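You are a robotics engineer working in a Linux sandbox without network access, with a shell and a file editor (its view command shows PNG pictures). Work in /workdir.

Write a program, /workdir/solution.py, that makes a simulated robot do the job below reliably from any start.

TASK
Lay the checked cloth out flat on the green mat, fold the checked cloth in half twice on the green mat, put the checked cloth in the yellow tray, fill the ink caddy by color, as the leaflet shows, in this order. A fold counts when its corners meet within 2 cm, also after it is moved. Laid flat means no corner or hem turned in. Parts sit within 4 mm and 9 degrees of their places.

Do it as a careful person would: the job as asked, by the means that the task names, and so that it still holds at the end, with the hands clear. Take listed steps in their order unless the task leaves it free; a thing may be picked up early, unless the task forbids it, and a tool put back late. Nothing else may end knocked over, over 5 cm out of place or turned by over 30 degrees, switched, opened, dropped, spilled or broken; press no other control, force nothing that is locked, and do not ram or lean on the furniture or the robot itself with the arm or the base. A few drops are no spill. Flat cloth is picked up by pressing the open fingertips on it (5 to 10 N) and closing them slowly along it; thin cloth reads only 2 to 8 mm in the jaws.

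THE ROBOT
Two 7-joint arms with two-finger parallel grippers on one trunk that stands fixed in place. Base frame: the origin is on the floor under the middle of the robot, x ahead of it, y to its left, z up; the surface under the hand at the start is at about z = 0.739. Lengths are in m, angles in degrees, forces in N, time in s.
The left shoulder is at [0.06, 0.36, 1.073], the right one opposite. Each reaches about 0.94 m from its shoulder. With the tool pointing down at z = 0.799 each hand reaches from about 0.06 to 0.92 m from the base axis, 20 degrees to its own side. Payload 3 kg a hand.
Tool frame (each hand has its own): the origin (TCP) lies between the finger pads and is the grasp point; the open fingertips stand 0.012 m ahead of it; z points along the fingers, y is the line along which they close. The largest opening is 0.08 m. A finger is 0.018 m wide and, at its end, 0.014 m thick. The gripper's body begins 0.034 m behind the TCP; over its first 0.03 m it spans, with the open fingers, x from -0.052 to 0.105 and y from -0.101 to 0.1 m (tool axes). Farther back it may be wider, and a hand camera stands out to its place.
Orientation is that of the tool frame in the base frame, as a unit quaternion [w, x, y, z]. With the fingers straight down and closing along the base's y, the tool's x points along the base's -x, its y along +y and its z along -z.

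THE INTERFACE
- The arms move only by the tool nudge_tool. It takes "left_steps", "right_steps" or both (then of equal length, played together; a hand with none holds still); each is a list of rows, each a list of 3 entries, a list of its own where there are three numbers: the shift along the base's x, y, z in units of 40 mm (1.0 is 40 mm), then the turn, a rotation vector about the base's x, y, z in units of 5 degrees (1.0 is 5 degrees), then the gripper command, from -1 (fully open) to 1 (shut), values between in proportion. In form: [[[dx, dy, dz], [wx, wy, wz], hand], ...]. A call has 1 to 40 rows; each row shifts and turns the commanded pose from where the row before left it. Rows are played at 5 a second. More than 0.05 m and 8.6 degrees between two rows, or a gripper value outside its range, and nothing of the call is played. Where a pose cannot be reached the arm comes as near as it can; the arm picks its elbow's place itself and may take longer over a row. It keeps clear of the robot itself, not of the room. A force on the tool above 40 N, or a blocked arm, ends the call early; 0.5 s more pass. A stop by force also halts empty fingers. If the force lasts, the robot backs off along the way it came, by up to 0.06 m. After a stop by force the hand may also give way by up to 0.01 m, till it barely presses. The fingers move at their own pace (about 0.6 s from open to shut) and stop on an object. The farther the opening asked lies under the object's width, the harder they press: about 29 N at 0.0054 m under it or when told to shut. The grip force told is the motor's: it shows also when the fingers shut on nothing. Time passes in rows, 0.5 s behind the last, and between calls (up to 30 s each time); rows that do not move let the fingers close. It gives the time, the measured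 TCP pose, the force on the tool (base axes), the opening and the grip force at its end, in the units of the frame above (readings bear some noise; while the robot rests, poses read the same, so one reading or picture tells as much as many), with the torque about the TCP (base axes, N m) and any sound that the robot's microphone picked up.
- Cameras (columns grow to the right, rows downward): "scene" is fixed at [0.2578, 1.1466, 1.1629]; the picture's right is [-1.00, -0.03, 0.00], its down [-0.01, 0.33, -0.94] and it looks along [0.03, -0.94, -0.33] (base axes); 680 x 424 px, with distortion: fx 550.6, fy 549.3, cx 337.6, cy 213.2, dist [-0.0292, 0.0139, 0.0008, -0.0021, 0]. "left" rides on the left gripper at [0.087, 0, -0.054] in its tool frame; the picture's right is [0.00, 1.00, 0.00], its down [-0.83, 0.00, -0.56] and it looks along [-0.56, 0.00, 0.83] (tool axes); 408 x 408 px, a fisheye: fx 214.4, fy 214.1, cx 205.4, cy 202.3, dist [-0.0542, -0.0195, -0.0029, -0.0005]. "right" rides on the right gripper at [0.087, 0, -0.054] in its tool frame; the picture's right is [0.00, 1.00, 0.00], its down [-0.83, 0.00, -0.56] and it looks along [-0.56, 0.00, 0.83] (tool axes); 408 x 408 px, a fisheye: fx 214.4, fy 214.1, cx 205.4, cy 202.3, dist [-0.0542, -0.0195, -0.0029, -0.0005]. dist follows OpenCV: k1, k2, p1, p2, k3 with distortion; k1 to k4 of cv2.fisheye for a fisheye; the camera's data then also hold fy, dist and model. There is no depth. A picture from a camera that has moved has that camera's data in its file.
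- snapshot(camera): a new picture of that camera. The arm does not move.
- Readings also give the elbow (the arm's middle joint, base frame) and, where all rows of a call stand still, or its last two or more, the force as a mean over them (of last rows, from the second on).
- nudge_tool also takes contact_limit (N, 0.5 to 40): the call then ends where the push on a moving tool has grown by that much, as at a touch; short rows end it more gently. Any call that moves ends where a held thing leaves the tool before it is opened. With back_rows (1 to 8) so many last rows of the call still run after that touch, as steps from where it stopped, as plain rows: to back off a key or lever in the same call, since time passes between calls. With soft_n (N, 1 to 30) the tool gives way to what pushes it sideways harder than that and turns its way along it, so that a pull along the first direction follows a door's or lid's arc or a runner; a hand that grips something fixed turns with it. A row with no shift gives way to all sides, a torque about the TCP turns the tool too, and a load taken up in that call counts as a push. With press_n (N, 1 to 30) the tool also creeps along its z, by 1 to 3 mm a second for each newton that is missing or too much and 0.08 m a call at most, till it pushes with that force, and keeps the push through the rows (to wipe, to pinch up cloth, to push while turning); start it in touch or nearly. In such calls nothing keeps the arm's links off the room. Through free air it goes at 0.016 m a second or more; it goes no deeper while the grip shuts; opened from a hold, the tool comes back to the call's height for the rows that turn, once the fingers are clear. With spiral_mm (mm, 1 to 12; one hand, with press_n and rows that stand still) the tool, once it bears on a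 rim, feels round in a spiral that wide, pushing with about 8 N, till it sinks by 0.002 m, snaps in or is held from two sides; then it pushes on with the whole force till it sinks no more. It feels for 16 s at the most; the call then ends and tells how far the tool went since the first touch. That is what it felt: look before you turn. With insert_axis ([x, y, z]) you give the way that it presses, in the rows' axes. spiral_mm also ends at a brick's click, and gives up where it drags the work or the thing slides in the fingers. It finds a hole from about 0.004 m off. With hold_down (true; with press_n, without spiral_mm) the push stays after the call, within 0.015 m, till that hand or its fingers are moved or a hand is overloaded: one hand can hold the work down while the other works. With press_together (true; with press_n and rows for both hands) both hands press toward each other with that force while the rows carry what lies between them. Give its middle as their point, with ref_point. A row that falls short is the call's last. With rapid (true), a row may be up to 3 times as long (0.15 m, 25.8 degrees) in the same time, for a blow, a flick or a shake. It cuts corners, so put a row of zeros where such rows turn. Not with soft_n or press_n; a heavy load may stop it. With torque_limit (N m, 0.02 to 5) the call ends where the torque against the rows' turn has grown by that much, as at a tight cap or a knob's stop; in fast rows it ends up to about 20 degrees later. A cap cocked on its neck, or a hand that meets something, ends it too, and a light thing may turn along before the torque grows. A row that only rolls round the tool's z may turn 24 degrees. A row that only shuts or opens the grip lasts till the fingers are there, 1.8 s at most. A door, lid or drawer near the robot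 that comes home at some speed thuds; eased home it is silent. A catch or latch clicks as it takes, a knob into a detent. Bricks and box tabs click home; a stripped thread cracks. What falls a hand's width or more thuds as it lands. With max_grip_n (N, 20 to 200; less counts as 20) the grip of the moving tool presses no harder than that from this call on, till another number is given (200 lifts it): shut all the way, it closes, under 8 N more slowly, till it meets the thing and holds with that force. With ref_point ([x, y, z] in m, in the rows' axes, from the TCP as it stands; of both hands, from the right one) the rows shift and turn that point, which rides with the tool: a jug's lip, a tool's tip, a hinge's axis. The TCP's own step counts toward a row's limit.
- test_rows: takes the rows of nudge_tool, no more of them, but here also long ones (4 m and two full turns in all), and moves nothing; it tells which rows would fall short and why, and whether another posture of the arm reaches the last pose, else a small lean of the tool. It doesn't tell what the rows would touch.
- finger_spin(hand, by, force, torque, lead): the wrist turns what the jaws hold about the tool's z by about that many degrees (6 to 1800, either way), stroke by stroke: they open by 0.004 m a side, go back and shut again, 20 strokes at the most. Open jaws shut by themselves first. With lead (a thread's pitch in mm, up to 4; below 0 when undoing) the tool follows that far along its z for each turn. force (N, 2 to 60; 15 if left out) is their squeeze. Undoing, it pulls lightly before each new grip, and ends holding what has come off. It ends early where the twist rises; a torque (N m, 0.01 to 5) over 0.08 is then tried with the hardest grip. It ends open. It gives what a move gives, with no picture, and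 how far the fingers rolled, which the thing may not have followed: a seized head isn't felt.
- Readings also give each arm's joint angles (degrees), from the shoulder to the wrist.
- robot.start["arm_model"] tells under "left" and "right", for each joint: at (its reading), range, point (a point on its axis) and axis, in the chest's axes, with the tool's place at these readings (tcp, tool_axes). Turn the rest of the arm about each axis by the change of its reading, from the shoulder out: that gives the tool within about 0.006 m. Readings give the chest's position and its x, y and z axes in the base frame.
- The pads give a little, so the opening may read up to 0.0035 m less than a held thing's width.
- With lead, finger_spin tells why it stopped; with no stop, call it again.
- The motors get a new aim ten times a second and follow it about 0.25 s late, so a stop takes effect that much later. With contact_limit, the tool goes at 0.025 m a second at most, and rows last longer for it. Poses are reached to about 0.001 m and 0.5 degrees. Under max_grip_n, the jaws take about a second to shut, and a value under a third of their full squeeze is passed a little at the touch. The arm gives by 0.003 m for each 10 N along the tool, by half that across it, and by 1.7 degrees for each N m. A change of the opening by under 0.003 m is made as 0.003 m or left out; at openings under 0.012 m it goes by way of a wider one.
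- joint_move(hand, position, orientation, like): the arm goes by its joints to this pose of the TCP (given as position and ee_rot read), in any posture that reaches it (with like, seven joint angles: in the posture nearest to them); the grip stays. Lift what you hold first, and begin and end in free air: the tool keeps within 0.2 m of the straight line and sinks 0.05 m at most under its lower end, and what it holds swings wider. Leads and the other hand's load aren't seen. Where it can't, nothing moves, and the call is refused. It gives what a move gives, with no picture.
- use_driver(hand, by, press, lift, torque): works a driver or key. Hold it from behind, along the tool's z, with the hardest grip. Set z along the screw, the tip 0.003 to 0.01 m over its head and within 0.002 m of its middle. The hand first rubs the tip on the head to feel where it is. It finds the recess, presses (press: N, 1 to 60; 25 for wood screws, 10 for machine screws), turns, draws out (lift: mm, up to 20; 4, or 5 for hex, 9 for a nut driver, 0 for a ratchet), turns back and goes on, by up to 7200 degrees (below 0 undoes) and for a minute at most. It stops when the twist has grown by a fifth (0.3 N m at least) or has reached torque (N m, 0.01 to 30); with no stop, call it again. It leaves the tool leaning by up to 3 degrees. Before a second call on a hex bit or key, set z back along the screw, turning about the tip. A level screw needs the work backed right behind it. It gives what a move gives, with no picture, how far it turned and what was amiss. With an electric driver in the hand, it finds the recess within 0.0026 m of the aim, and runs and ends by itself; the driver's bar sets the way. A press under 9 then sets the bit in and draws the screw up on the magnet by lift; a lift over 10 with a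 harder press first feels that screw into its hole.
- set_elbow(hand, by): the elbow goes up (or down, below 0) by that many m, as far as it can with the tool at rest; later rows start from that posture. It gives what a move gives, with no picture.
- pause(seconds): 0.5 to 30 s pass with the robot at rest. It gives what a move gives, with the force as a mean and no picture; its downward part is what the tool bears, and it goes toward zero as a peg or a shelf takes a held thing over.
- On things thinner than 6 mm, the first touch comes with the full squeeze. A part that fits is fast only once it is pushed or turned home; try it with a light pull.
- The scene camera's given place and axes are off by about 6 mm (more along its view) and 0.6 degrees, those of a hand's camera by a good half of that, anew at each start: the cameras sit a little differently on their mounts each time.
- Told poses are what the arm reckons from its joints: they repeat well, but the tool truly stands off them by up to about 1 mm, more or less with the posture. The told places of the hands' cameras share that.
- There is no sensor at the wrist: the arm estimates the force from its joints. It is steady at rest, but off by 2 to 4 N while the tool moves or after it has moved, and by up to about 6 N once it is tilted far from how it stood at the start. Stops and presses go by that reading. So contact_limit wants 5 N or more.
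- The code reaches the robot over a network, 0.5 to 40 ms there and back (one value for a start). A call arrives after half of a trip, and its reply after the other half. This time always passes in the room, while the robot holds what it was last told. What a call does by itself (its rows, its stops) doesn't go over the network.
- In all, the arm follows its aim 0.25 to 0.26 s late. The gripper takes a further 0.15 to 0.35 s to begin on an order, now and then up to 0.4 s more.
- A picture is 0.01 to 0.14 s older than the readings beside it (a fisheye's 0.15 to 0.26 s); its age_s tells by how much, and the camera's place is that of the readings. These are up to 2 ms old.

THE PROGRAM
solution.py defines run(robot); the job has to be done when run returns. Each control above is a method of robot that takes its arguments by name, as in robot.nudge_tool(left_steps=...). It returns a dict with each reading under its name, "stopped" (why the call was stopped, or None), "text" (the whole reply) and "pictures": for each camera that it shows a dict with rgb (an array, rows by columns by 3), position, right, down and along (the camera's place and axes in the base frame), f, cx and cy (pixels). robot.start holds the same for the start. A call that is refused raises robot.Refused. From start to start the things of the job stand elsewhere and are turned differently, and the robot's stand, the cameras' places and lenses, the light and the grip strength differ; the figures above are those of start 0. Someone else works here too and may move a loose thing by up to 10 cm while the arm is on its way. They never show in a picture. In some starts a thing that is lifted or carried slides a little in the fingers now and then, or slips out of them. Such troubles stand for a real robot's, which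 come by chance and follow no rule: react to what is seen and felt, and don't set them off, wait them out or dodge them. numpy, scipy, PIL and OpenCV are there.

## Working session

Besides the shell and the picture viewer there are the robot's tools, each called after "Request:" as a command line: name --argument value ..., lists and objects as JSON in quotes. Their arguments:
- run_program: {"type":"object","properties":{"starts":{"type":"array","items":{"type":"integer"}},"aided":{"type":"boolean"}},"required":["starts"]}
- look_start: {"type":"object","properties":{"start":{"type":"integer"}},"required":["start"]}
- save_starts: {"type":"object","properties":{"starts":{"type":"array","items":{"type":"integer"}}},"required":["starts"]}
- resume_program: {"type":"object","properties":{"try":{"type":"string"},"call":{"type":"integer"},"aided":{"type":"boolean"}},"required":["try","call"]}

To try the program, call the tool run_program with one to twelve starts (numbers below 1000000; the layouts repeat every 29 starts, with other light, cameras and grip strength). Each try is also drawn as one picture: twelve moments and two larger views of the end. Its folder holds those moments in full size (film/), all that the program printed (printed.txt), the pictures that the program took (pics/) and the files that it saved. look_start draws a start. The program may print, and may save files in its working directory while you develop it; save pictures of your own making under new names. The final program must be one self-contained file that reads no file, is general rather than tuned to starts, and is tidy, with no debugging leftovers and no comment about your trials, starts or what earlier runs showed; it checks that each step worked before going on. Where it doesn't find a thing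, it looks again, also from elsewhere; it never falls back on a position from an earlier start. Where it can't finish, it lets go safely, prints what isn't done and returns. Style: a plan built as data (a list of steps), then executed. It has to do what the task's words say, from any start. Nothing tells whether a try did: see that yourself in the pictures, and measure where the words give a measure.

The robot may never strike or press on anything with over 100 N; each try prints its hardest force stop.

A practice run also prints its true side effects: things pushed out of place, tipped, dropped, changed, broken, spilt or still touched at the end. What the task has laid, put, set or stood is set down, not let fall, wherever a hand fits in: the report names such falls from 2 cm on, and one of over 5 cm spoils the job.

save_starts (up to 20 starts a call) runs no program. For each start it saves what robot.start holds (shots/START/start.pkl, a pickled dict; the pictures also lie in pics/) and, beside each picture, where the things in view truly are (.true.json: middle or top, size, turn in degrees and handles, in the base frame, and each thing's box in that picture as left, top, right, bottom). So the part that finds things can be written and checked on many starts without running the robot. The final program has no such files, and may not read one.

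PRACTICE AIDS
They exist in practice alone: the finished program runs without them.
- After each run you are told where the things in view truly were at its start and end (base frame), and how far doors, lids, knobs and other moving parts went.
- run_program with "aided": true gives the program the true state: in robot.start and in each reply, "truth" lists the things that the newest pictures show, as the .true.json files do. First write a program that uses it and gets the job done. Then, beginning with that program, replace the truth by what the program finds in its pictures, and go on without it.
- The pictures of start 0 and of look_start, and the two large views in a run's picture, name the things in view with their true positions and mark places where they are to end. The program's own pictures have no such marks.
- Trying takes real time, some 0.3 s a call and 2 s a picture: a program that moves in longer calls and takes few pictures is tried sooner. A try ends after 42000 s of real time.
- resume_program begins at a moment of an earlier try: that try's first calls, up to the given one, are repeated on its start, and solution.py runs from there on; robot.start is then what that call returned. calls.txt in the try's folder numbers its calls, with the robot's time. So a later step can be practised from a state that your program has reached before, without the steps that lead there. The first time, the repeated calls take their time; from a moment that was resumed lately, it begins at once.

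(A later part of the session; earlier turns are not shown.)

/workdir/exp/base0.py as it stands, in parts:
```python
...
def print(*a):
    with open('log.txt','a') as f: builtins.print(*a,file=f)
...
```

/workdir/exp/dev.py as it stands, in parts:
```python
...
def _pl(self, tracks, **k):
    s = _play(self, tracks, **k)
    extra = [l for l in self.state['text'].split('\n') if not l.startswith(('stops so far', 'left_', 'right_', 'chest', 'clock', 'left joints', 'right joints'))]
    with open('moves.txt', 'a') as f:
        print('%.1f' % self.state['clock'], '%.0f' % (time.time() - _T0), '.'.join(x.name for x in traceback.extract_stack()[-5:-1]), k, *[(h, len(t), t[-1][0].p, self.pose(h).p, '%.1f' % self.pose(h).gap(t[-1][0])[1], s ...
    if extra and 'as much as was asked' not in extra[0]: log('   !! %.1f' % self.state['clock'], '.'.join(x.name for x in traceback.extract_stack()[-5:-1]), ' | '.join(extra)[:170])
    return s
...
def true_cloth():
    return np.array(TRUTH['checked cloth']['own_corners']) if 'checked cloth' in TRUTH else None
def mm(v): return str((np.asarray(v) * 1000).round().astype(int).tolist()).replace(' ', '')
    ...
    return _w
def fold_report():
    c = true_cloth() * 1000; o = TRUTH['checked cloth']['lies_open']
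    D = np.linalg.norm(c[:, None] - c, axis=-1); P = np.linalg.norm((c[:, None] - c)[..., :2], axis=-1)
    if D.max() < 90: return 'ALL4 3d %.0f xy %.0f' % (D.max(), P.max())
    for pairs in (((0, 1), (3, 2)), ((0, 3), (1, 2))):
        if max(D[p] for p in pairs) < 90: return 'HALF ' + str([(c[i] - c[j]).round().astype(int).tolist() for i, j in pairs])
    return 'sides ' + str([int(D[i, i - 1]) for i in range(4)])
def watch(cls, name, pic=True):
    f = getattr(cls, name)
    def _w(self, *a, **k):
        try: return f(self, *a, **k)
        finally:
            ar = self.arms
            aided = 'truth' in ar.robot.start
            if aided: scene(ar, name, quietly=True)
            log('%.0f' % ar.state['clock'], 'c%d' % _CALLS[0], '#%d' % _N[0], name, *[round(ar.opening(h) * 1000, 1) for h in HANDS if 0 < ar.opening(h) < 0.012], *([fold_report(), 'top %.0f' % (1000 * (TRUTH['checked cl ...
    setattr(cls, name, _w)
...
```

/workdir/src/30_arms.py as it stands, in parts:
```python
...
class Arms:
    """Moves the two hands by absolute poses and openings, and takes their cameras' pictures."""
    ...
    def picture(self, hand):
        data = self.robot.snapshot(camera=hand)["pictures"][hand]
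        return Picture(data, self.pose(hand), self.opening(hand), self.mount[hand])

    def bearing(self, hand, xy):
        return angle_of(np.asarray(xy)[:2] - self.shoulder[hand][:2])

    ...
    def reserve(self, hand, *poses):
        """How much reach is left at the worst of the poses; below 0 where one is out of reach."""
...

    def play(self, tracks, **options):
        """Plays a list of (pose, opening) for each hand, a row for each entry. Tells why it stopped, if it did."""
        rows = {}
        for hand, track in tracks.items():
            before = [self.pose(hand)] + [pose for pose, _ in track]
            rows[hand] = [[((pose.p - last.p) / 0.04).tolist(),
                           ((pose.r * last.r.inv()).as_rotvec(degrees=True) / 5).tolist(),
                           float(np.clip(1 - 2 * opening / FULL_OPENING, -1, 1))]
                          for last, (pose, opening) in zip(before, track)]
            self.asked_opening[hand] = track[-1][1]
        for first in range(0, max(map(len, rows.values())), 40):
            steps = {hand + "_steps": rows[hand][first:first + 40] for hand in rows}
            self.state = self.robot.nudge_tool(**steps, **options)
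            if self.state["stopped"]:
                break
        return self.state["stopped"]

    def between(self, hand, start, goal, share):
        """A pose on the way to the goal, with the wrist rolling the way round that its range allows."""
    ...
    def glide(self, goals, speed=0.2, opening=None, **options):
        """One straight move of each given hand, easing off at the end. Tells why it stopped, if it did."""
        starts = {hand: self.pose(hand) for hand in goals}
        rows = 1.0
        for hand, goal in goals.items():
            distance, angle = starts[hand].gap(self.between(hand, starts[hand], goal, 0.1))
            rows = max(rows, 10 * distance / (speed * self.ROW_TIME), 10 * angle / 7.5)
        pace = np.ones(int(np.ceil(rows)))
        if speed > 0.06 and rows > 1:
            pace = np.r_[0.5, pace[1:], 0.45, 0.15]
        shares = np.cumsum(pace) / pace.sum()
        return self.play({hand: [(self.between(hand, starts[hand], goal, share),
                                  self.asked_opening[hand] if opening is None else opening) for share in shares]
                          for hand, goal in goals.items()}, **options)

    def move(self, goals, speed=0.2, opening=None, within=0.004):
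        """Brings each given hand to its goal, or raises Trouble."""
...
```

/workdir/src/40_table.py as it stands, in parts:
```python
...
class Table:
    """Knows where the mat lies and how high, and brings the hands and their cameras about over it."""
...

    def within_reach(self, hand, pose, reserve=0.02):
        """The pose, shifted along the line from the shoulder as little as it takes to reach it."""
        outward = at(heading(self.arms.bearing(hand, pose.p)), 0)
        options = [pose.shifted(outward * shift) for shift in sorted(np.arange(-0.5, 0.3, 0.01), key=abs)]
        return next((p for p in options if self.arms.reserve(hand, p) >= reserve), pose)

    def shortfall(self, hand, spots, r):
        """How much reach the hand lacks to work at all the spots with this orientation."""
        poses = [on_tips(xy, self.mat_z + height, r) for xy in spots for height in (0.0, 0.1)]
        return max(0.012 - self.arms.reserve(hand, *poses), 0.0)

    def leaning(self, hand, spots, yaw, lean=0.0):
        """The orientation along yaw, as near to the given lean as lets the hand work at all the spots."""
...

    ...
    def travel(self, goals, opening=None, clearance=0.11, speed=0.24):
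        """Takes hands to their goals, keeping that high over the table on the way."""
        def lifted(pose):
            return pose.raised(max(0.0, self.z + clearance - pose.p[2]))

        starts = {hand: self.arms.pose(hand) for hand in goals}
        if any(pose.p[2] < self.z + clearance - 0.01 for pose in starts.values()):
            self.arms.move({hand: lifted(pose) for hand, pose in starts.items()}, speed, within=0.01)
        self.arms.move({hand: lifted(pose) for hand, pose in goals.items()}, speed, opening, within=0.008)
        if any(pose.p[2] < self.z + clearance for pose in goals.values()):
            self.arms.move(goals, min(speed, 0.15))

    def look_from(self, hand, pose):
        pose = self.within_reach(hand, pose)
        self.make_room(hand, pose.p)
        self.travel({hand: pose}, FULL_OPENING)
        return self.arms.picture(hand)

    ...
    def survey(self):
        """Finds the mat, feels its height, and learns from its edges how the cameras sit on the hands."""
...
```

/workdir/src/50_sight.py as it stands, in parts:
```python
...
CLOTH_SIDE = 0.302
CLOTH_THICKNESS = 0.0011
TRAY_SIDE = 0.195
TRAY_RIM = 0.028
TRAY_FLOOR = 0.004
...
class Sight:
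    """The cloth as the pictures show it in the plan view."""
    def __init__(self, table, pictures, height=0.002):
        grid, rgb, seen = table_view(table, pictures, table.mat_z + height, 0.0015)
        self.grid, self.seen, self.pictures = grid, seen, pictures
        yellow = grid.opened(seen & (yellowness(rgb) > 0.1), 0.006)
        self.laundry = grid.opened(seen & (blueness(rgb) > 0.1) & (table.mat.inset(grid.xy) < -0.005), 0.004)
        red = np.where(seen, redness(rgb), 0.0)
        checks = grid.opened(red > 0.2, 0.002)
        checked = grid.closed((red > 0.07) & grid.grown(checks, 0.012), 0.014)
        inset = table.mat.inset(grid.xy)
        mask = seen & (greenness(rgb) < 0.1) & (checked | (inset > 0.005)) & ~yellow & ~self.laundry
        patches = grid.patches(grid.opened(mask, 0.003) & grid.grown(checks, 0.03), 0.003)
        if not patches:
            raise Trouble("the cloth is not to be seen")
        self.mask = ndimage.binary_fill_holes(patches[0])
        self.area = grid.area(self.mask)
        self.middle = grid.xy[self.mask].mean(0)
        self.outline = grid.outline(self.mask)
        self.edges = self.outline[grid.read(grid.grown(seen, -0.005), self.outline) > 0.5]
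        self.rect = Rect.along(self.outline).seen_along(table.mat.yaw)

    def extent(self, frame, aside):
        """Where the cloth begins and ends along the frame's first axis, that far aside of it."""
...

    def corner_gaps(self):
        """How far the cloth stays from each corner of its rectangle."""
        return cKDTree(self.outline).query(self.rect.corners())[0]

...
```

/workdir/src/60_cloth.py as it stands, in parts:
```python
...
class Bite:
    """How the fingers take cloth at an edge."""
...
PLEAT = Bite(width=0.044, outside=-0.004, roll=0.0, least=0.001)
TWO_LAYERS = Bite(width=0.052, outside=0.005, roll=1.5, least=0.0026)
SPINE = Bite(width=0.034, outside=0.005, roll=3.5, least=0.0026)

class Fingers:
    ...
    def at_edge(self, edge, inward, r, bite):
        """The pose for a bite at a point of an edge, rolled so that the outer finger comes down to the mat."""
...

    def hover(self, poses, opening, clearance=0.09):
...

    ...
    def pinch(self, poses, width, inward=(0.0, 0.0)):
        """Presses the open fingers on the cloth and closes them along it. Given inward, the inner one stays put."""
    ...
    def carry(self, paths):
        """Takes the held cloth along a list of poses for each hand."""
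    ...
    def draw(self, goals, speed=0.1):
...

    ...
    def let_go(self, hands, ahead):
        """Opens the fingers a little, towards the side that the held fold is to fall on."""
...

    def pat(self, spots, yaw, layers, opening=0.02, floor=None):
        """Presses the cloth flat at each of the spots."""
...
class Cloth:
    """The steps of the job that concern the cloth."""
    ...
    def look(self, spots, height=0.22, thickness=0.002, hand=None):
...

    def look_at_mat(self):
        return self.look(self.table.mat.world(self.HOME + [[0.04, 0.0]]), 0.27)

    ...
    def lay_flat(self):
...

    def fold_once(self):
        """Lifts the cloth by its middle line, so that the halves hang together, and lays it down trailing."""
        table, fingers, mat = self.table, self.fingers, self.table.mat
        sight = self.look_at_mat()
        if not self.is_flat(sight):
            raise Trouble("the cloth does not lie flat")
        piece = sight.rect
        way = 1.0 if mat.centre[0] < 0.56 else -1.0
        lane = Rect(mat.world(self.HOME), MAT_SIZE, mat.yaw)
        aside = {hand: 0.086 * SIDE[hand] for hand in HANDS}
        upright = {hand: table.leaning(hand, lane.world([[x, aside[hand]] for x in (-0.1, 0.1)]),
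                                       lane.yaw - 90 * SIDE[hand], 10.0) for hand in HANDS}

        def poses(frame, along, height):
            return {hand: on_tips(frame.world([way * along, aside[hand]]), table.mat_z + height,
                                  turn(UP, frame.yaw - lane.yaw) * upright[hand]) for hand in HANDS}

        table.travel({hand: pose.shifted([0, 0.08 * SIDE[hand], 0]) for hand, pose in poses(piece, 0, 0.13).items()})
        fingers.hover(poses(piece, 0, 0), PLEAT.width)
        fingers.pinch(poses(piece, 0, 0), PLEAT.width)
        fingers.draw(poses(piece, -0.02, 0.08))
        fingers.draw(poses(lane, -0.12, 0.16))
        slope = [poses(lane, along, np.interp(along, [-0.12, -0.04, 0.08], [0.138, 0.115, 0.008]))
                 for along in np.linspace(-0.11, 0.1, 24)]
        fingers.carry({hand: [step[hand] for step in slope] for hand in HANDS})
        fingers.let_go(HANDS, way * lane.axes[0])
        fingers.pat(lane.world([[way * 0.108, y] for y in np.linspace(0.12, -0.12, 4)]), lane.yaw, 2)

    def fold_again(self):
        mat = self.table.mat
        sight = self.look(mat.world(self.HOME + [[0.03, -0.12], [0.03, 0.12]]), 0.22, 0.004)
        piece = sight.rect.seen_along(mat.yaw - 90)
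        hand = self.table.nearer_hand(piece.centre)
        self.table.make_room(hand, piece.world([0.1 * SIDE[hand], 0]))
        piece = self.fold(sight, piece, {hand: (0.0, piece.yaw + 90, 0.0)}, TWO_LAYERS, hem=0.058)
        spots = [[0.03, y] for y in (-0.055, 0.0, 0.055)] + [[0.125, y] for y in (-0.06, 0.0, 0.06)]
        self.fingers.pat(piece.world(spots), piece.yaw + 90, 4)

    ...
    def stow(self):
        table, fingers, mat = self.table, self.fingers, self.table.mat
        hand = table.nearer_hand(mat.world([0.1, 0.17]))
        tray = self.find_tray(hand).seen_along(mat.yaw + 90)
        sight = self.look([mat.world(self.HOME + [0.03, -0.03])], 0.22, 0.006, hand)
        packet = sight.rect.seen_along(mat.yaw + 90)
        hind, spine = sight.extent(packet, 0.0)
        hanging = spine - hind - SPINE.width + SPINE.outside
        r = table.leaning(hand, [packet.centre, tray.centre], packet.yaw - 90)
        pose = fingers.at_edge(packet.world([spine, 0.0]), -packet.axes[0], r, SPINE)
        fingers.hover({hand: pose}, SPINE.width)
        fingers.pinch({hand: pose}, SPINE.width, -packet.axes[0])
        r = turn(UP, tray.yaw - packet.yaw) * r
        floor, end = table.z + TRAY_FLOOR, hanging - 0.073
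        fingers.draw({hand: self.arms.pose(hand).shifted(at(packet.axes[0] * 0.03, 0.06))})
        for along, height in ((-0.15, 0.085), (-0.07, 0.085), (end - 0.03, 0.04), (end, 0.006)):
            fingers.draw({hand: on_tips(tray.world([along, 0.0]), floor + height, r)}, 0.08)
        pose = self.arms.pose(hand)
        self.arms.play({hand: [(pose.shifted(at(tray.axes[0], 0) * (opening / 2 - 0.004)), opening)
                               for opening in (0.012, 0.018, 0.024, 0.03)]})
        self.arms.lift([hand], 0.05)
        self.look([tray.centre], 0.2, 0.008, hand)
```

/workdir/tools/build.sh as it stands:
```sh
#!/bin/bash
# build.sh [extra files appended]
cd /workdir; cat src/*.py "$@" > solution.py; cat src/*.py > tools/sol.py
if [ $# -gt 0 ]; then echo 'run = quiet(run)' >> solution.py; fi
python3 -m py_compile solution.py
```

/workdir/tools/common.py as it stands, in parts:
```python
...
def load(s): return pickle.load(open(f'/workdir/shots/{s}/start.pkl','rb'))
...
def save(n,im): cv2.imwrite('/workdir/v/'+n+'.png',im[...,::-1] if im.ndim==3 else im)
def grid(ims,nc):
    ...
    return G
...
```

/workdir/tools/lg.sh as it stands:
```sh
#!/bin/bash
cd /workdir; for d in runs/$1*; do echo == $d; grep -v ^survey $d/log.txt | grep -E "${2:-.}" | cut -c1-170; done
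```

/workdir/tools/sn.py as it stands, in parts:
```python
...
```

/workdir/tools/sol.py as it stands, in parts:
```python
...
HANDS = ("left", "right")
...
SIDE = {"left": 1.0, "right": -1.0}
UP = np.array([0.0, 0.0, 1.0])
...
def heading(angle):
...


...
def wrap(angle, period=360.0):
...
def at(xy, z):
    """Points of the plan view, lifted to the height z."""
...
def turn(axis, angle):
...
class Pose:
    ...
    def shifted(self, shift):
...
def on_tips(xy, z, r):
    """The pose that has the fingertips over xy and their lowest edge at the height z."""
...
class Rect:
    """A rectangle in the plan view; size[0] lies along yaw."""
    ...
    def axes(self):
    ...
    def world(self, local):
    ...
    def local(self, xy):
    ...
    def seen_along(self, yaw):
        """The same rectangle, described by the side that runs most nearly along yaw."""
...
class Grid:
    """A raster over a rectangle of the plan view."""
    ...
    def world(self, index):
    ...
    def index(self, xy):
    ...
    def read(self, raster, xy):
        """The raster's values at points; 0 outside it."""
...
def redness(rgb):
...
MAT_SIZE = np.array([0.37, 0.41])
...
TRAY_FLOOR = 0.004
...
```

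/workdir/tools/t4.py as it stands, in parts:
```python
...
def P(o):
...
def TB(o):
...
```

```bash
cd /workdir && tools/lg.sh '05[2-5]'
```

```text
== runs/052_start3
V 0
   sight [3] at [-59,-53] size [153,148] yaw -1.4 area 0.25 gaps [3,6,2,2]
   sight [4] at [-59,-53] size [153,148] yaw -1.5 area 0.25 gaps [3,6,2,2]
232 c18 #5 pinch 3.7 ALL4 3d 15 xy 13 top 42 0.23
ALL4 3d 27 xy 25
ALL4 3d 33 xy 29
ALL4 3d 30 xy 29
ALL4 3d 43 xy 42
   !! 245.6 _w.run._w.let_go left hand out of reach, approached as far as the arm can: row 3 (row 3: the arm is stretched; short by 0.004 m and 0.0 degrees)
247 c30 #10 let_go ALL4 3d 43 xy 42 top 31 0.27
   !! 248.8 hover.travel.move.glide left hand out of reach, approached as far as the arm can: row 3 (row 3: the arm is stretched; short by 0.002 m and 6.0 degrees)
   !! 249.7 hover.travel.move.glide left hand out of reach, approached as far as the arm can: row 2 (row 2: the arm is stretched; short by 0.003 m and 8.0 degrees)
   !! 250.6 hover.travel.move.glide left hand out of reach, approached as far as the arm can: row 2 (row 2: the arm is stretched; short by 0.002 m and 5.0 degrees)
251 c35 #11 pat ALL4 3d 43 xy 42 top 31 0.27
== runs/053_start3
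V 1
   sight [3] at [-58,-53] size [153,148] yaw -1.3 area 0.25 gaps [4,7,2,2]
232 c17 #4 pinch 6.3 ALL4 3d 16 xy 13 top 45 0.21
ALL4 3d 30 xy 19
ALL4 3d 30 xy 16
ALL4 3d 17 xy 16
ALL4 3d 26 xy 25
247 c29 #9 let_go ALL4 3d 25 xy 24 top 33 0.25
   !! 248.8 hover.travel.move.glide left hand out of reach, approached as far as the arm can: row 3 (row 3: the arm is stretched; short by 0.002 m and 4.0 degrees)
   !! 249.7 hover.travel.move.glide left hand out of reach, approached as far as the arm can: row 2 (row 2: the arm is stretched; short by 0.001 m and 6.0 degrees)
   !! 250.6 hover.travel.move.glide left hand out of reach, approached as far as the arm can: row 2 (row 2: the arm is stretched; short by 0.001 m and 6.0 degrees)
251 c34 #10 pat ALL4 3d 25 xy 24 top 33 0.25
== runs/054_start3
V 2
   sight [3] at [-59,-53] size [153,148] yaw -1.5 area 0.25 gaps [4,6,2,2]
   !! 235.2 _w.run._w.pinch stopped in row 40 (left hand): the held thing left the tool; the commanded pose is now the measured one
239 c18 #4 pinch 6.1 ALL4 3d 11 xy 11 top 52 0.16
ALL4 3d 25 xy 14
ALL4 3d 25 xy 14
ALL4 3d 32 xy 26
272 c32 #8 pat ALL4 3d 40 xy 40 top 42 0.19
   sight [9] at [159,331] size [170,98] yaw -9.8 area 0.18 gaps [8,12,10,20]
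  #10 end [[934, 139, 742], [919, 176, 742], [924, 169, 742], [909, 142, 742]] top 0.78 open 0.19
== runs/055_start3
V 3
   sight [3] at [-59,-54] size [153,148] yaw -1.3 area 0.25 gaps [4,6,2,2]
   !! 238.8 _w.run._w.pinch stopped in row 38 (left hand): the held thing left the tool; the commanded pose is now the measured one
244 c18 #4 pinch 5.4 ALL4 3d 22 xy 22 top 50 0.17
ALL4 3d 21 xy 16
   !! 250.8 run.draw.move.glide left hand out of reach, approached as far as the arm can: row 22 (row 22: the arm is stretched; short by 0.02 m and 0.0 degrees)
   !! 251.5 run.draw.move.glide left hand out of reach, approached as far as the arm can: row 1 (row 1: the arm is stretched; short by 0.007 m and 0.0 degrees)
   !! 252.2 run.draw.move.glide left hand out of reach, approached as far as the arm can: row 1 (row 1: the arm is stretched; short by 0.006 m and 0.0 degrees)
```

```bash
cd /workdir && grep -h "out of reach" runs/05[1-5]*/moves.txt | sed 's/array//g' | cut -c1-260 | awk 'NR%2==1'; python3 -c "
import pickle;s=pickle.load(open('shots/0/start.pkl','rb'));m=s['arm_model']['left']
print(m)"; cd tools; python3 sn.py -s 260 -c 6 052,5-10 053,4-9 054,4-9
```

```text
52.2 33 hover.travel.move.glide {} ('right', 18, ([0.6848, 0.1554, 0.8261]), ([0.6832, 0.1525, 0.8285]), '0.8', 0.0437, 0.1, [-1.0, 0.1, -1.5], [31.5, 82.2, 30.3, 23.1, -26.6, 77.3, -85.2]) ['right hand out of reach, approached as far as the arm can: row 18 (r
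54.1 35 hover.travel.move.glide {} ('right', 4, ([0.6848, 0.1554, 0.7777]), ([0.6805, 0.1528, 0.8077]), '0.4', 0.0437, 0.1, [-0.1, -0.7, -1.2], [33.5, 84.5, 24.5, 20.7, -20.9, 76.2, -86.9]) ['right hand out of reach, approached as far as the arm can: row 2 (ro
245.6 325 _w.run._w.let_go {} ('left', 4, ([0.9046, 0.2688, 0.7642]), ([0.9003, 0.2627, 0.7614]), '0.3', 0.0238, 0.0, [0.4, 2.2, 0.1], [3.7, 85.5, 7.6, 28.3, -4.2, 51.1, -13.5]) ['left hand out of reach, approached as far as the arm can: row 3 (row 3: the arm 
249.7 328 hover.travel.move.glide {} ('left', 25, ([0.8854, 0.2194, 0.8262]), ([0.8959, 0.2591, 0.8251]), '165.4', 0.0197, 0.1, [0.1, 1.9, -0.4], [3.5, 80.6, 8.1, 26.5, -1.8, 62.3, -29.9]) ['left hand out of reach, approached as far as the arm can: row 2 (row 
248.8 95 hover.travel.move.glide {} ('left', 27, ([0.8852, 0.2195, 0.8262]), ([0.8963, 0.2495, 0.8272]), '166.2', 0.0197, 0.0, [0.2, 2.7, -0.4], [2.5, 80.6, 14.4, 27.0, -9.3, 61.9, -26.9]) ['left hand out of reach, approached as far as the arm can: row 3 (row 
250.6 96 hover.travel.move.glide {} ('left', 25, ([0.8852, 0.2195, 0.8262]), ([0.892 , 0.25  , 0.8282]), '161.2', 0.0197, 0.1, [-0.4, 0.9, -1.1], [2.9, 80.9, 13.3, 25.6, -7.9, 64.2, -32.4]) ['left hand out of reach, approached as far as the arm can: row 2 (row
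251.5 107 run.draw.move.glide {} ('left', 5, ([0.876 , 0.2233, 0.8541]), ([0.8457, 0.1836, 0.8552]), '1.2', 0.0054, 42.1, [-1.7, 1.4, -1.0], [4.4, 78.3, 27.0, 25.7, -20.9, 78.7, -93.4]) ['left hand out of reach, approached as far as the arm can: row 1 (row 1: 
{'at': [2.67, -38.19, 0.37, 156.86, 0.3, 61.26, 2.99], 'range': [[-164.0, 164.0], [-99.0, 99.0], [-164.0, 164.0], [6.0, 174.0], [-164.0, 164.0], [-33.0, 179.0], [-209.0, 119.0]], 'point': [[0.06, 0.36, 0.0], [0.06, 0.36, 0.0], [-0.1352, 0.3691, 0.2484], [-0.0704, 0.3656, 0.2994], [0.3056, 0.3465, 0.1875], [0.3056, 0.3465, 0.1875], [0.3936, 0.3421, 0.0806]], 'axis': [[0.0, 0.0, -1.0], [0.0467, 0.9989, 0.0], [0.6176, -0.0288, -0.786], [0.0517, 0.9987, 0.004], [-0.8763, 0.0435, 0.4798], [0.0492, 0.9988, -0.0006], [-0.0012, 0.0006, 1.0]], 'slides': [False, False, False, False, False, False, False], 'tcp': [0.3937, 0.3421, -0.0194], 'tool_axes': [[-1.0, -0.0029, -0.0012], [-0.0029, 1.0, -0.0006], [0.0012, -0.0006, -1.0]]}
```

View /workdir/v/a.png

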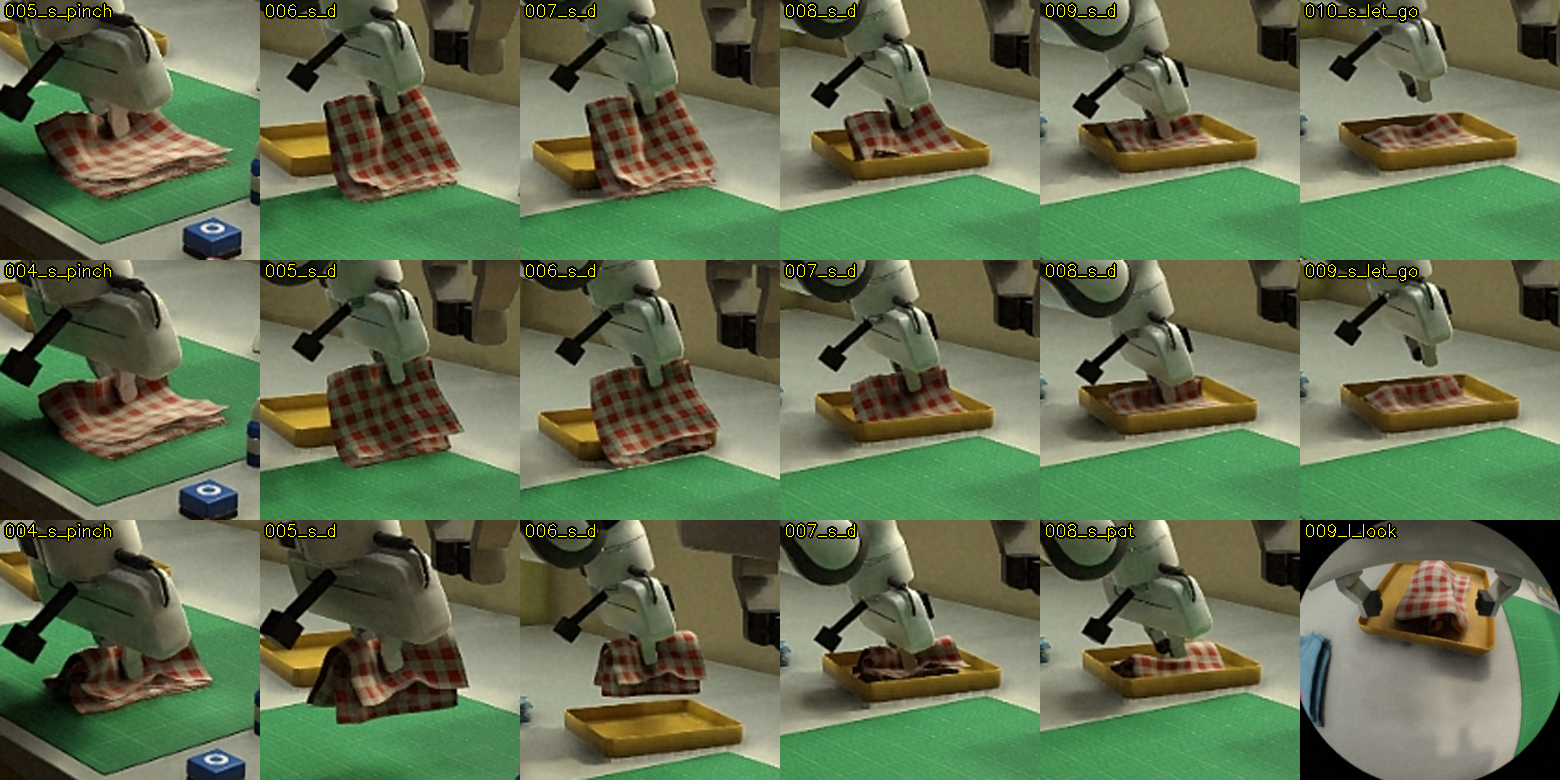

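```bash
cd /workdir/tools && python3 - <<'E'
import pickle,numpy as np
L=pickle.load(open('../exp/layouts.pkl','rb'))
print(type(L),list(L[0].keys()) if isinstance(L[0],dict) else L[0])
for k in range(29):
    T=L[k];g=lambda n:(T[n].get('centre') or T[n].get('top')) if n in T else [np.nan]*3
    m=g('green mat');t=g('yellow tray');c=g('oak ink caddy')
    d=lambda p,s:np.hypot(p[0]-0.06,p[1]-0.36*s)
    print(k,m[:2],'tray',t[:2],'%.2f %.2f'%(d(t,1),d(t,-1)),(T['yellow tray']['yaw']+135)%90-45 if 'yellow tray' in T else '', 'caddy',c[:2],'%.2f'%d(c,-1))
E
```

```text
<class 'dict'> ['checked cloth', 'green mat', 'yellow tray', 'pink ink cube', 'pink dauber', 'pink ink refill', 'yellow ink cube', 'yellow dauber', 'yellow ink refill', 'blue ink cube', 'blue dauber', 'blue ink refill', 'ink caddy leaflet', 'oak ink caddy', 'folded blue baby t-shirt']
0 [0.433, 0.11] tray [0.581, 0.479] 0.53 0.99 11.0 caddy [0.526, -0.216] 0.49
1 [0.493, 0.154] tray [0.636, 0.489] 0.59 1.03 -8.0 caddy [0.605, -0.166] 0.58
2 [0.653, 0.005] tray [0.749, 0.385] 0.69 1.01 8.0 caddy [0.786, -0.307] 0.73
3 [0.689, -0.094] tray [0.88, 0.222] 0.83 1.01 -19.0 caddy [0.749, -0.428] 0.69
4 [0.61, -0.038] tray [0.729, 0.317] 0.67 0.95 -12.0 caddy [0.744, -0.349] 0.68
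5 [0.449, -0.013] tray [0.659, 0.288] 0.60 0.88 -15.0 caddy [0.512, -0.346] 0.45
6 [0.51, -0.067] tray [0.617, 0.305] 0.56 0.87 3.0 caddy [0.6, -0.395] 0.54
7 [0.715, -0.021] tray [0.883, 0.296] 0.83 1.05 -5.0 caddy [0.787, -0.352] 0.73
8 [0.494, 0.043] tray [0.642, 0.406] 0.58 0.96 -8.0 caddy [0.603, -0.278] 0.55
9 [0.583, 0.126] tray [0.675, 0.472] 0.63 1.03 -2.0 caddy [0.683, -0.198] 0.64
10 [0.503, 0.151] tray [0.648, 0.495] 0.60 1.04 -5.0 caddy [0.623, -0.166] 0.60
11 [0.561, 0.062] tray [0.708, 0.434] 0.65 1.02 -5.0 caddy [0.658, -0.263] 0.61
12 [0.54, 0.103] tray [0.745, 0.434] 0.69 1.05 -35.0 caddy [0.622, -0.226] 0.58
13 [0.602, 0.009] tray [0.83, 0.32] 0.77 1.03 -18.0 caddy [0.664, -0.325] 0.61
14 [0.558, 0.054] tray [0.666, 0.4] 0.61 0.97 3.0 caddy [0.69, -0.258] 0.64
15 [0.688, -0.1] tray [0.824, 0.239] 0.77 0.97 -5.0 caddy [0.806, -0.418] 0.75
16 [0.641, 0.022] tray [0.793, 0.361] 0.73 1.03 -10.0 caddy [0.734, -0.304] 0.68
17 [0.549, 0.167] tray [0.678, 0.545] 0.65 1.10 -8.0 caddy [0.65, -0.157] 0.62
18 [0.49, -0.018] tray [0.739, 0.285] 0.68 0.94 -15.0 caddy [0.565, -0.349] 0.51
19 [0.485, 0.057] tray [0.645, 0.421] 0.59 0.98 2.0 caddy [0.571, -0.271] 0.52
20 [0.472, -0.456] tray [0.594, -0.098] 0.70 0.59 6.0 caddy [0.589, -0.774] 0.67
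21 [0.689, -0.038] tray [0.803, 0.347] 0.74 1.03 11.0 caddy [0.817, -0.351] 0.76
22 [0.638, -0.007] tray [0.858, 0.319] 0.80 1.05 -6.0 caddy [0.711, -0.338] 0.65
23 [0.659, 0.003] tray [0.811, 0.342] 0.75 1.03 -22.0 caddy [0.735, -0.327] 0.68
24 [0.578, 0.161] tray [0.745, 0.515] 0.70 1.11 23.0 caddy [0.673, -0.164] 0.64
25 [0.544, 0.116] tray [0.68, 0.477] 0.63 1.04 -6.0 caddy [0.621, -0.214] 0.58
26 [0.545, 0.117] tray [0.726, 0.465] 0.67 1.06 -26.0 caddy [0.677, -0.196] 0.64
27 [0.503, 0.004] tray [0.578, 0.362] 0.52 0.89 8.0 caddy [0.622, -0.314] 0.56
28 [0.681, -0.002] tray [0.885, 0.338] 0.83 1.08 -27.0 caddy [0.785, -0.325] 0.73
```

```bash
cd /workdir/tools && python3 - <<'E'
import pickle,numpy as np
from sol import *
L=pickle.load(open('../exp/layouts.pkl','rb'))
for k in (0,1,5,8,18,19,20,27):
    T=L[k];m=T['green mat'];mat=Rect(np.array(m['top'][:2]),MAT_SIZE,m['yaw']+90)
    l=T.get('ink caddy leaflet');print(k,l,l and mat.local(l.get('centre') or l.get('top')).round(3))
E
python3 -c "
from common import *
ims=[cv2.imread(f'/workdir/shots/{k}/pics/000_scene.png')[...,::-1] for k in (0,5)];save('a',grid(ims,2))"
```

```text
0 {'name': 'ink caddy leaflet', 'centre': [0.772, -0.036, 0.872], 'size': [0.42, 0.193, 0.265], 'yaw': -104.0, 'tilt': 0, 'foot_top_z': [0.739, 1.005]} [ 0.341 -0.14 ]
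1 {'name': 'ink caddy leaflet', 'centre': [0.83, 0.01, 0.866], 'size': [0.42, 0.193, 0.265], 'yaw': -85.0, 'tilt': 0, 'foot_top_z': [0.733, 0.999]} [ 0.329 -0.161]
5 {'name': 'ink caddy leaflet', 'centre': [0.771, -0.235, 0.873], 'size': [0.42, 0.193, 0.265], 'yaw': -90.0, 'tilt': 0, 'foot_top_z': [0.74, 1.005]} [ 0.343 -0.187]
8 {'name': 'ink caddy leaflet', 'centre': [0.85, -0.051, 0.877], 'size': [0.42, 0.193, 0.265], 'yaw': -99.0, 'tilt': 0, 'foot_top_z': [0.744, 1.01]} [ 0.353 -0.106]
18 {'name': 'ink caddy leaflet', 'centre': [0.804, -0.226, 0.877], 'size': [0.42, 0.193, 0.265], 'yaw': -87.0, 'tilt': 0, 'foot_top_z': [0.744, 1.01]} [ 0.328 -0.186]
19 {'name': 'ink caddy leaflet', 'centre': [0.82, -0.124, 0.881], 'size': [0.42, 0.193, 0.265], 'yaw': -91.0, 'tilt': 0, 'foot_top_z': [0.748, 1.014]} [ 0.341 -0.169]
20 {'name': 'ink caddy leaflet', 'centre': [0.809, -0.489, 0.878], 'size': [0.42, 0.193, 0.265], 'yaw': -95.0, 'tilt': 0, 'foot_top_z': [0.745, 1.01]} [ 0.334 -0.056]
27 {'name': 'ink caddy leaflet', 'centre': [0.85, -0.132, 0.875], 'size': [0.42, 0.193, 0.265], 'yaw': -78.0, 'tilt': 0, 'foot_top_z': [0.742, 1.007]} [ 0.337 -0.16 ]
```

View /workdir/v/a.png

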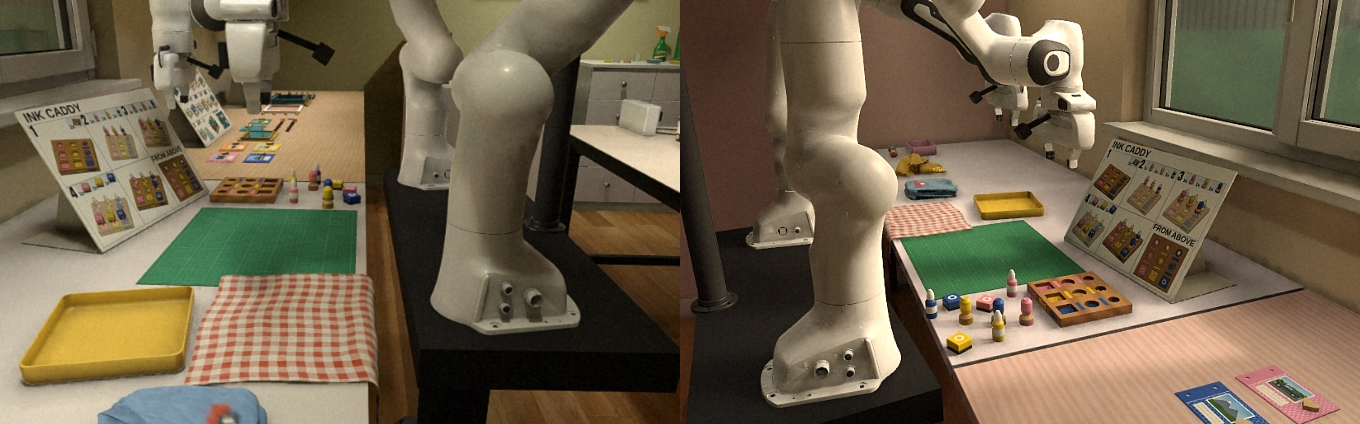

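```bash
cd /workdir && python3 - <<'E'
s=open('src/50_sight.py').read()
s=s.replace('''CLOTH_THICKNESS = 0.0011
''','''CLOTH_THICKNESS = 0.0011
CHECK_PERIOD = CLOTH_SIDE / 12
''')
s=s.replace('''        red = np.where(seen, redness(rgb), 0.0)
''','''        self.red = red = np.where(seen, redness(rgb), 0.0)
''')
s=s.replace('''    def corner_gaps(self):''','''    def halfway(self, frame, aside):
        """The place along the frame's first axis that has as many checks before it as behind it."""
        begin, end = self.extent(frame, aside)
        band = Grid(Rect(frame.world([(begin + end) / 2, aside]), np.array([end - begin - 0.004, CHECK_PERIOD]),
                         frame.yaw), 0.001)
        stripes = self.grid.read(self.red, band.xy).mean(1)
        along = frame.local(band.xy[:, 0])[:, 0]
        wave = (stripes - ndimage.gaussian_filter1d(stripes, 20)) * np.exp(-2j * np.pi * along / CHECK_PERIOD)
        phase = np.unwrap(np.angle(ndimage.gaussian_filter1d(wave, 14, mode="constant")))
        count = along / CHECK_PERIOD + phase / (2 * np.pi)
        stripe_edge = np.round(count[0] + count[-1] - 0.5) / 2 + 0.25
        return np.interp(stripe_edge, count, along)

    def corner_gaps(self):''')
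open('src/50_sight.py','w').write(s)
E
tools/build.sh; cd tools; cat > t10.py <<'E'
from t4 import *
for f in sorted(glob.glob('/workdir/runs/0[345]*/snap*look_at_mat*')):
    o=pickle.load(open(f,'rb'));t=TB(o)
    try:
        s=Sight(t,[P(o)])
        if s.area<0.085: continue
        print(f.split('/')[-2],[(round(1000*s.halfway(s.rect,a),1),round(500*sum(s.extent(s.rect,a)),1)) for a in (-0.086,0,0.086)])
    except Trouble as e: print(e)
E
python3 t10.py | sed 's/np.float64//g'
```

```text
037_start7 [((-0.5), (0.9)), ((3.4), (4.3)), ((0.2), (-1.2))]
037_start7 [((-10.3), (-8.1)), ((3.9), (4.7)), ((-0.7), (-0.9))]
038_start9 [((-0.8), (-2.1)), ((3.9), (2.1)), ((2.5), (-1.1))]
038_start9 [((1.9), (-0.1)), ((3.7), (2.7)), ((-0.7), (-0.3))]
039_start5 [((0.8), (-1.7)), ((5.4), (2.9)), ((5.1), (-3.5))]
039_start5 [((2.1), (-0.4)), ((4.2), (4.0)), ((0.1), (-0.3))]
039_start7 [((-1.3), (0.6)), ((3.1), (3.5)), ((-0.0), (0.3))]
039_start7 [((-10.1), (-8.1)), ((4.2), (4.2)), ((-1.4), (-0.2))]
039_start8 [((2.2), (-0.7)), ((3.4), (3.4)), ((-0.4), (-0.4))]
040_start7 [((-9.5), (-7.1)), ((4.9), (4.4)), ((-1.0), (-0.4))]
051_start0 [((-0.3), (-0.9)), ((3.1), (2.8)), ((-0.8), (-1.2))]
051_start0 [((-0.2), (-1.0)), ((3.4), (2.5)), ((-0.6), (-1.3))]
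051_start3 [((-1.1), (-0.8)), ((2.4), (2.6)), ((-0.7), (0.1))]
051_start3 [((1.2), (-1.1)), ((4.5), (3.8)), ((0.9), (-0.3))]
051_start30 [((0.1), (-1.2)), ((3.5), (2.9)), ((-0.1), (-0.9))]
051_start30 [((-0.4), (-1.1)), ((3.1), (3.0)), ((-0.5), (-0.7))]
051_start9 [((-0.8), (-1.5)), ((2.4), (2.6)), ((-1.1), (-0.5))]
051_start9 [((-0.6), (-0.8)), ((2.4), (2.5)), ((-1.3), (-0.9))]
```

```bash
cd /workdir && python3 - <<'E'
s=open('src/60_cloth.py').read()
a=s.index('    def fold_once(self):');b=s.index('    def fold_again(self):')
s=s[:a]+'''    def fold_once(self):
        """Lifts the cloth by its middle line, so that the halves hang together, and lays it down trailing."""
        table, fingers, mat = self.table, self.fingers, self.table.mat
        piece = self.look_at_mat().rect
        lane = Rect(mat.world(self.HOME + [np.clip(0.58 - mat.centre[0], 0.0, 0.08), 0.0]), MAT_SIZE, mat.yaw)
        aside = {hand: 0.086 * SIDE[hand] for hand in HANDS}
        upright = {hand: table.leaning(hand, lane.world([[x, aside[hand]] for x in (-0.1, 0.1)]),
                                       lane.yaw - 90 * SIDE[hand], 10.0) for hand in HANDS}

        def pose(hand, frame, along, height):
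            return on_tips(frame.world([along, aside[hand]]), table.mat_z + height,
                           turn(UP, frame.yaw - lane.yaw) * upright[hand])

        table.travel({hand: pose(hand, piece, 0, 0.13).shifted([0, 0.06 * SIDE[hand], 0]) for hand in HANDS}, PLEAT.width)
        grips = {hand: pose(hand, piece, Sight(table, [self.arms.picture(hand)]).halfway(piece, aside[hand]), 0)
                 for hand in HANDS}
        fingers.hover(grips, PLEAT.width)
        fingers.pinch(grips, PLEAT.width)
        fingers.draw({hand: pose(hand, piece, 0.02, 0.08) for hand in HANDS})
        fingers.draw({hand: pose(hand, lane, 0.11, 0.16) for hand in HANDS})
        fingers.carry({hand: [pose(hand, lane, along, np.interp(along, [-0.08, 0.04, 0.12], [0.008, 0.115, 0.138]))
                              for along in np.linspace(0.1, -0.1, 23)] for hand in HANDS})
        fingers.let_go(HANDS, -lane.axes[0])
        fingers.pat(lane.world([[-0.108, y] for y in np.linspace(0.12, -0.12, 4)]), lane.yaw, 2)

'''+s[b:]
s=s.replace("self.HOME + [[0.04, 0.0]]), 0.27)","self.HOME + [[-0.01, 0.0]]), 0.27)")
s=s.replace("{hand: (0.0, piece.yaw + 90, 0.0)}, TWO_LAYERS, hem=0.058)","{hand: (ASIDE, piece.yaw + 90, 0.0)}, TWO_LAYERS, hem=HEM)")
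s=s.replace("self.HOME + [[0.03, -0.12], [0.03, 0.12]]","self.HOME + [[0.0, -0.12], [0.0, 0.12]]")
s=s.replace("spots = [[0.03, y] for y in (-0.055, 0.0, 0.055)] + [[0.125, y] for y in (-0.06, 0.0, 0.06)]","spots = [[0.03, y] for y in (0.055, 0.0, -0.055)] + [[0.105, -0.055], [0.105, 0.0], [0.105, 0.055], [0.12, 0.06]]")
a=s.index('        sight = self.look([mat.world(self.HOME + [0.03, -0.03])]')
s=s[:a]+'''        sight = self.look([mat.world(self.HOME + [-0.02, -0.03])], 0.22, 0.006, hand)
        packet = sight.rect.seen_along(mat.yaw + 90)
        aside = -0.015
        hind, spine = sight.extent(packet, aside)
        floor, end = table.z + TRAY_FLOOR, spine - hind - SPINE.width + SPINE.outside - 0.062
        r = table.leaning(hand, [packet.centre, tray.world([end + 0.02, aside])], tray.yaw - 90)
        pose = fingers.at_edge(packet.world([spine, aside]), -packet.axes[0], turn(UP, packet.yaw - tray.yaw) * r, SPINE)
        fingers.hover({hand: pose}, SPINE.width)
        fingers.pinch({hand: pose}, SPINE.width, -packet.axes[0])
        fingers.draw({hand: self.arms.pose(hand).shifted(at(packet.axes[0] * -0.02, 0.07))})
        for along, height in ((-0.15, 0.11), (-0.05, 0.11), (end - 0.035, 0.06), (end - 0.012, 0.035), (end, 0.012)):
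            fingers.draw({hand: on_tips(tray.world([along, aside]), floor + height, r)}, 0.08)
        fingers.let_go([hand], tray.axes[0])
        fingers.pat(tray.world([[0.03, aside], [0.045, 0.05], [0.045, -0.05], [-0.045, -0.055]]), tray.yaw - 90, 4, floor=floor)
        self.look([tray.centre], 0.17, 0.008, hand)
'''
s=s.replace("SPINE = Bite(width=0.034, outside=0.005, roll=3.5, least=0.0026)","SPINE = Bite(width=0.066, outside=0.005, roll=2.5, least=0.004)")
open('src/60_cloth.py','w').write(s)

s=open('src/30_arms.py').read()
s=s.replace('''    def play(self, tracks''','''    def within_reach(self, hand, pose, reserve=0.02):
        """The pose, shifted along the line from the shoulder as little as it takes to reach it."""
        outward = at(heading(self.bearing(hand, pose.p)), 0)
        options = (pose.shifted(outward * shift) for shift in sorted(np.arange(-100, 60) * 0.005, key=abs))
        return next((option for option in options if self.reserve(hand, option) >= reserve), pose)

    def play(self, tracks''')
open('src/30_arms.py','w').write(s)
s=open('src/40_table.py').read()
a=s.index('    def within_reach');b=s.index('    def shortfall')
s=s[:a]+s[b:]
s=s.replace('self.within_reach','self.arms.within_reach').replace('max(0.012 - self','max(0.018 - self')
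s=s.replace('''        self.arms.move({hand: lifted(pose) for hand, pose in goals.items()}, speed, opening, within=0.008)
''','''        for hand, goal in goals.items():
            self.turn_within_reach(hand, lifted(goal), speed)
        self.arms.move({hand: lifted(pose) for hand, pose in goals.items()}, speed, opening, within=0.008)
''')
s=s.replace('''    def look_from(''','''    def turn_within_reach(self, hand, goal, speed):
        """Where the straight way to the goal leaves the arm's reach, turns the hand at an easy distance first."""
        arms, start = self.arms, self.arms.pose(hand)
        if arms.reserve(hand, *(arms.between(hand, start, goal, share) for share in np.linspace(0.1, 0.9, 9))) < 0:
            easy = arms.shoulder[hand][:2] + 0.55 * heading(arms.bearing(hand, (start.p + goal.p) / 2))
            for r in (start.r, goal.r):
                arms.move({hand: Pose(at(easy, max(start.p[2], goal.p[2])), r)}, speed, within=0.02)

    def look_from(''')
open('src/40_table.py','w').write(s)

s=open('exp/dev.py').read()
a=s.index('def fold_report');b=s.index('def watch')
s=s[:a]+'''def fold_report():
    c = true_cloth() * 1000
    m, t = TRUTH['green mat'], TRUTH.get('yellow tray')
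    ref = t if t and np.linalg.norm(c.mean(0)[:2] / 1000 - (t.get('centre') or t['top'])[:2]) < 0.14 else m
    c = np.c_[Rect(np.zeros(2), 0, wrap(ref['yaw'], 90)).local(c), c[:, 2]]
    D = np.linalg.norm(c[:, None] - c, axis=-1); P = np.linalg.norm((c[:, None] - c)[..., :2], axis=-1)
    if D.max() < 90: return 'ALL4 %.0f ' % D.max() + mm((c[[2, 3, 0]] - c[1]) / 1000)
    for pairs in (((0, 1), (3, 2)), ((0, 3), (1, 2))):
        if max(D[p] for p in pairs) < 90: return 'HALF ' + mm([(c[i] - c[j]) / 1000 for i, j in pairs])
    return 'sides ' + str([int(D[i, i - 1]) for i in range(4)])
'''+s[b:]
s=s.replace("'as much as was asked' not in extra[0]:","'as much as was asked' not in extra[0] and not ('press_n' in k and 'left the tool' in extra[0]):")
s+="START = int(os.getcwd().split('start')[-1])\n"
open('exp/dev.py','w').write(s)
E
cat > exp/e23.py <<'E'
ASIDE=0.02 if START%2 else 0.0
HEM=0.06
def run(robot):
    a=Arms(robot);t=Table(a);t.survey();c=Cloth(t)
    c.lay_flat();c.fold_once();c.fold_again();c.stow()
E
tools/build.sh exp/dev.py exp/e23.py
```

```text
(no output)
```

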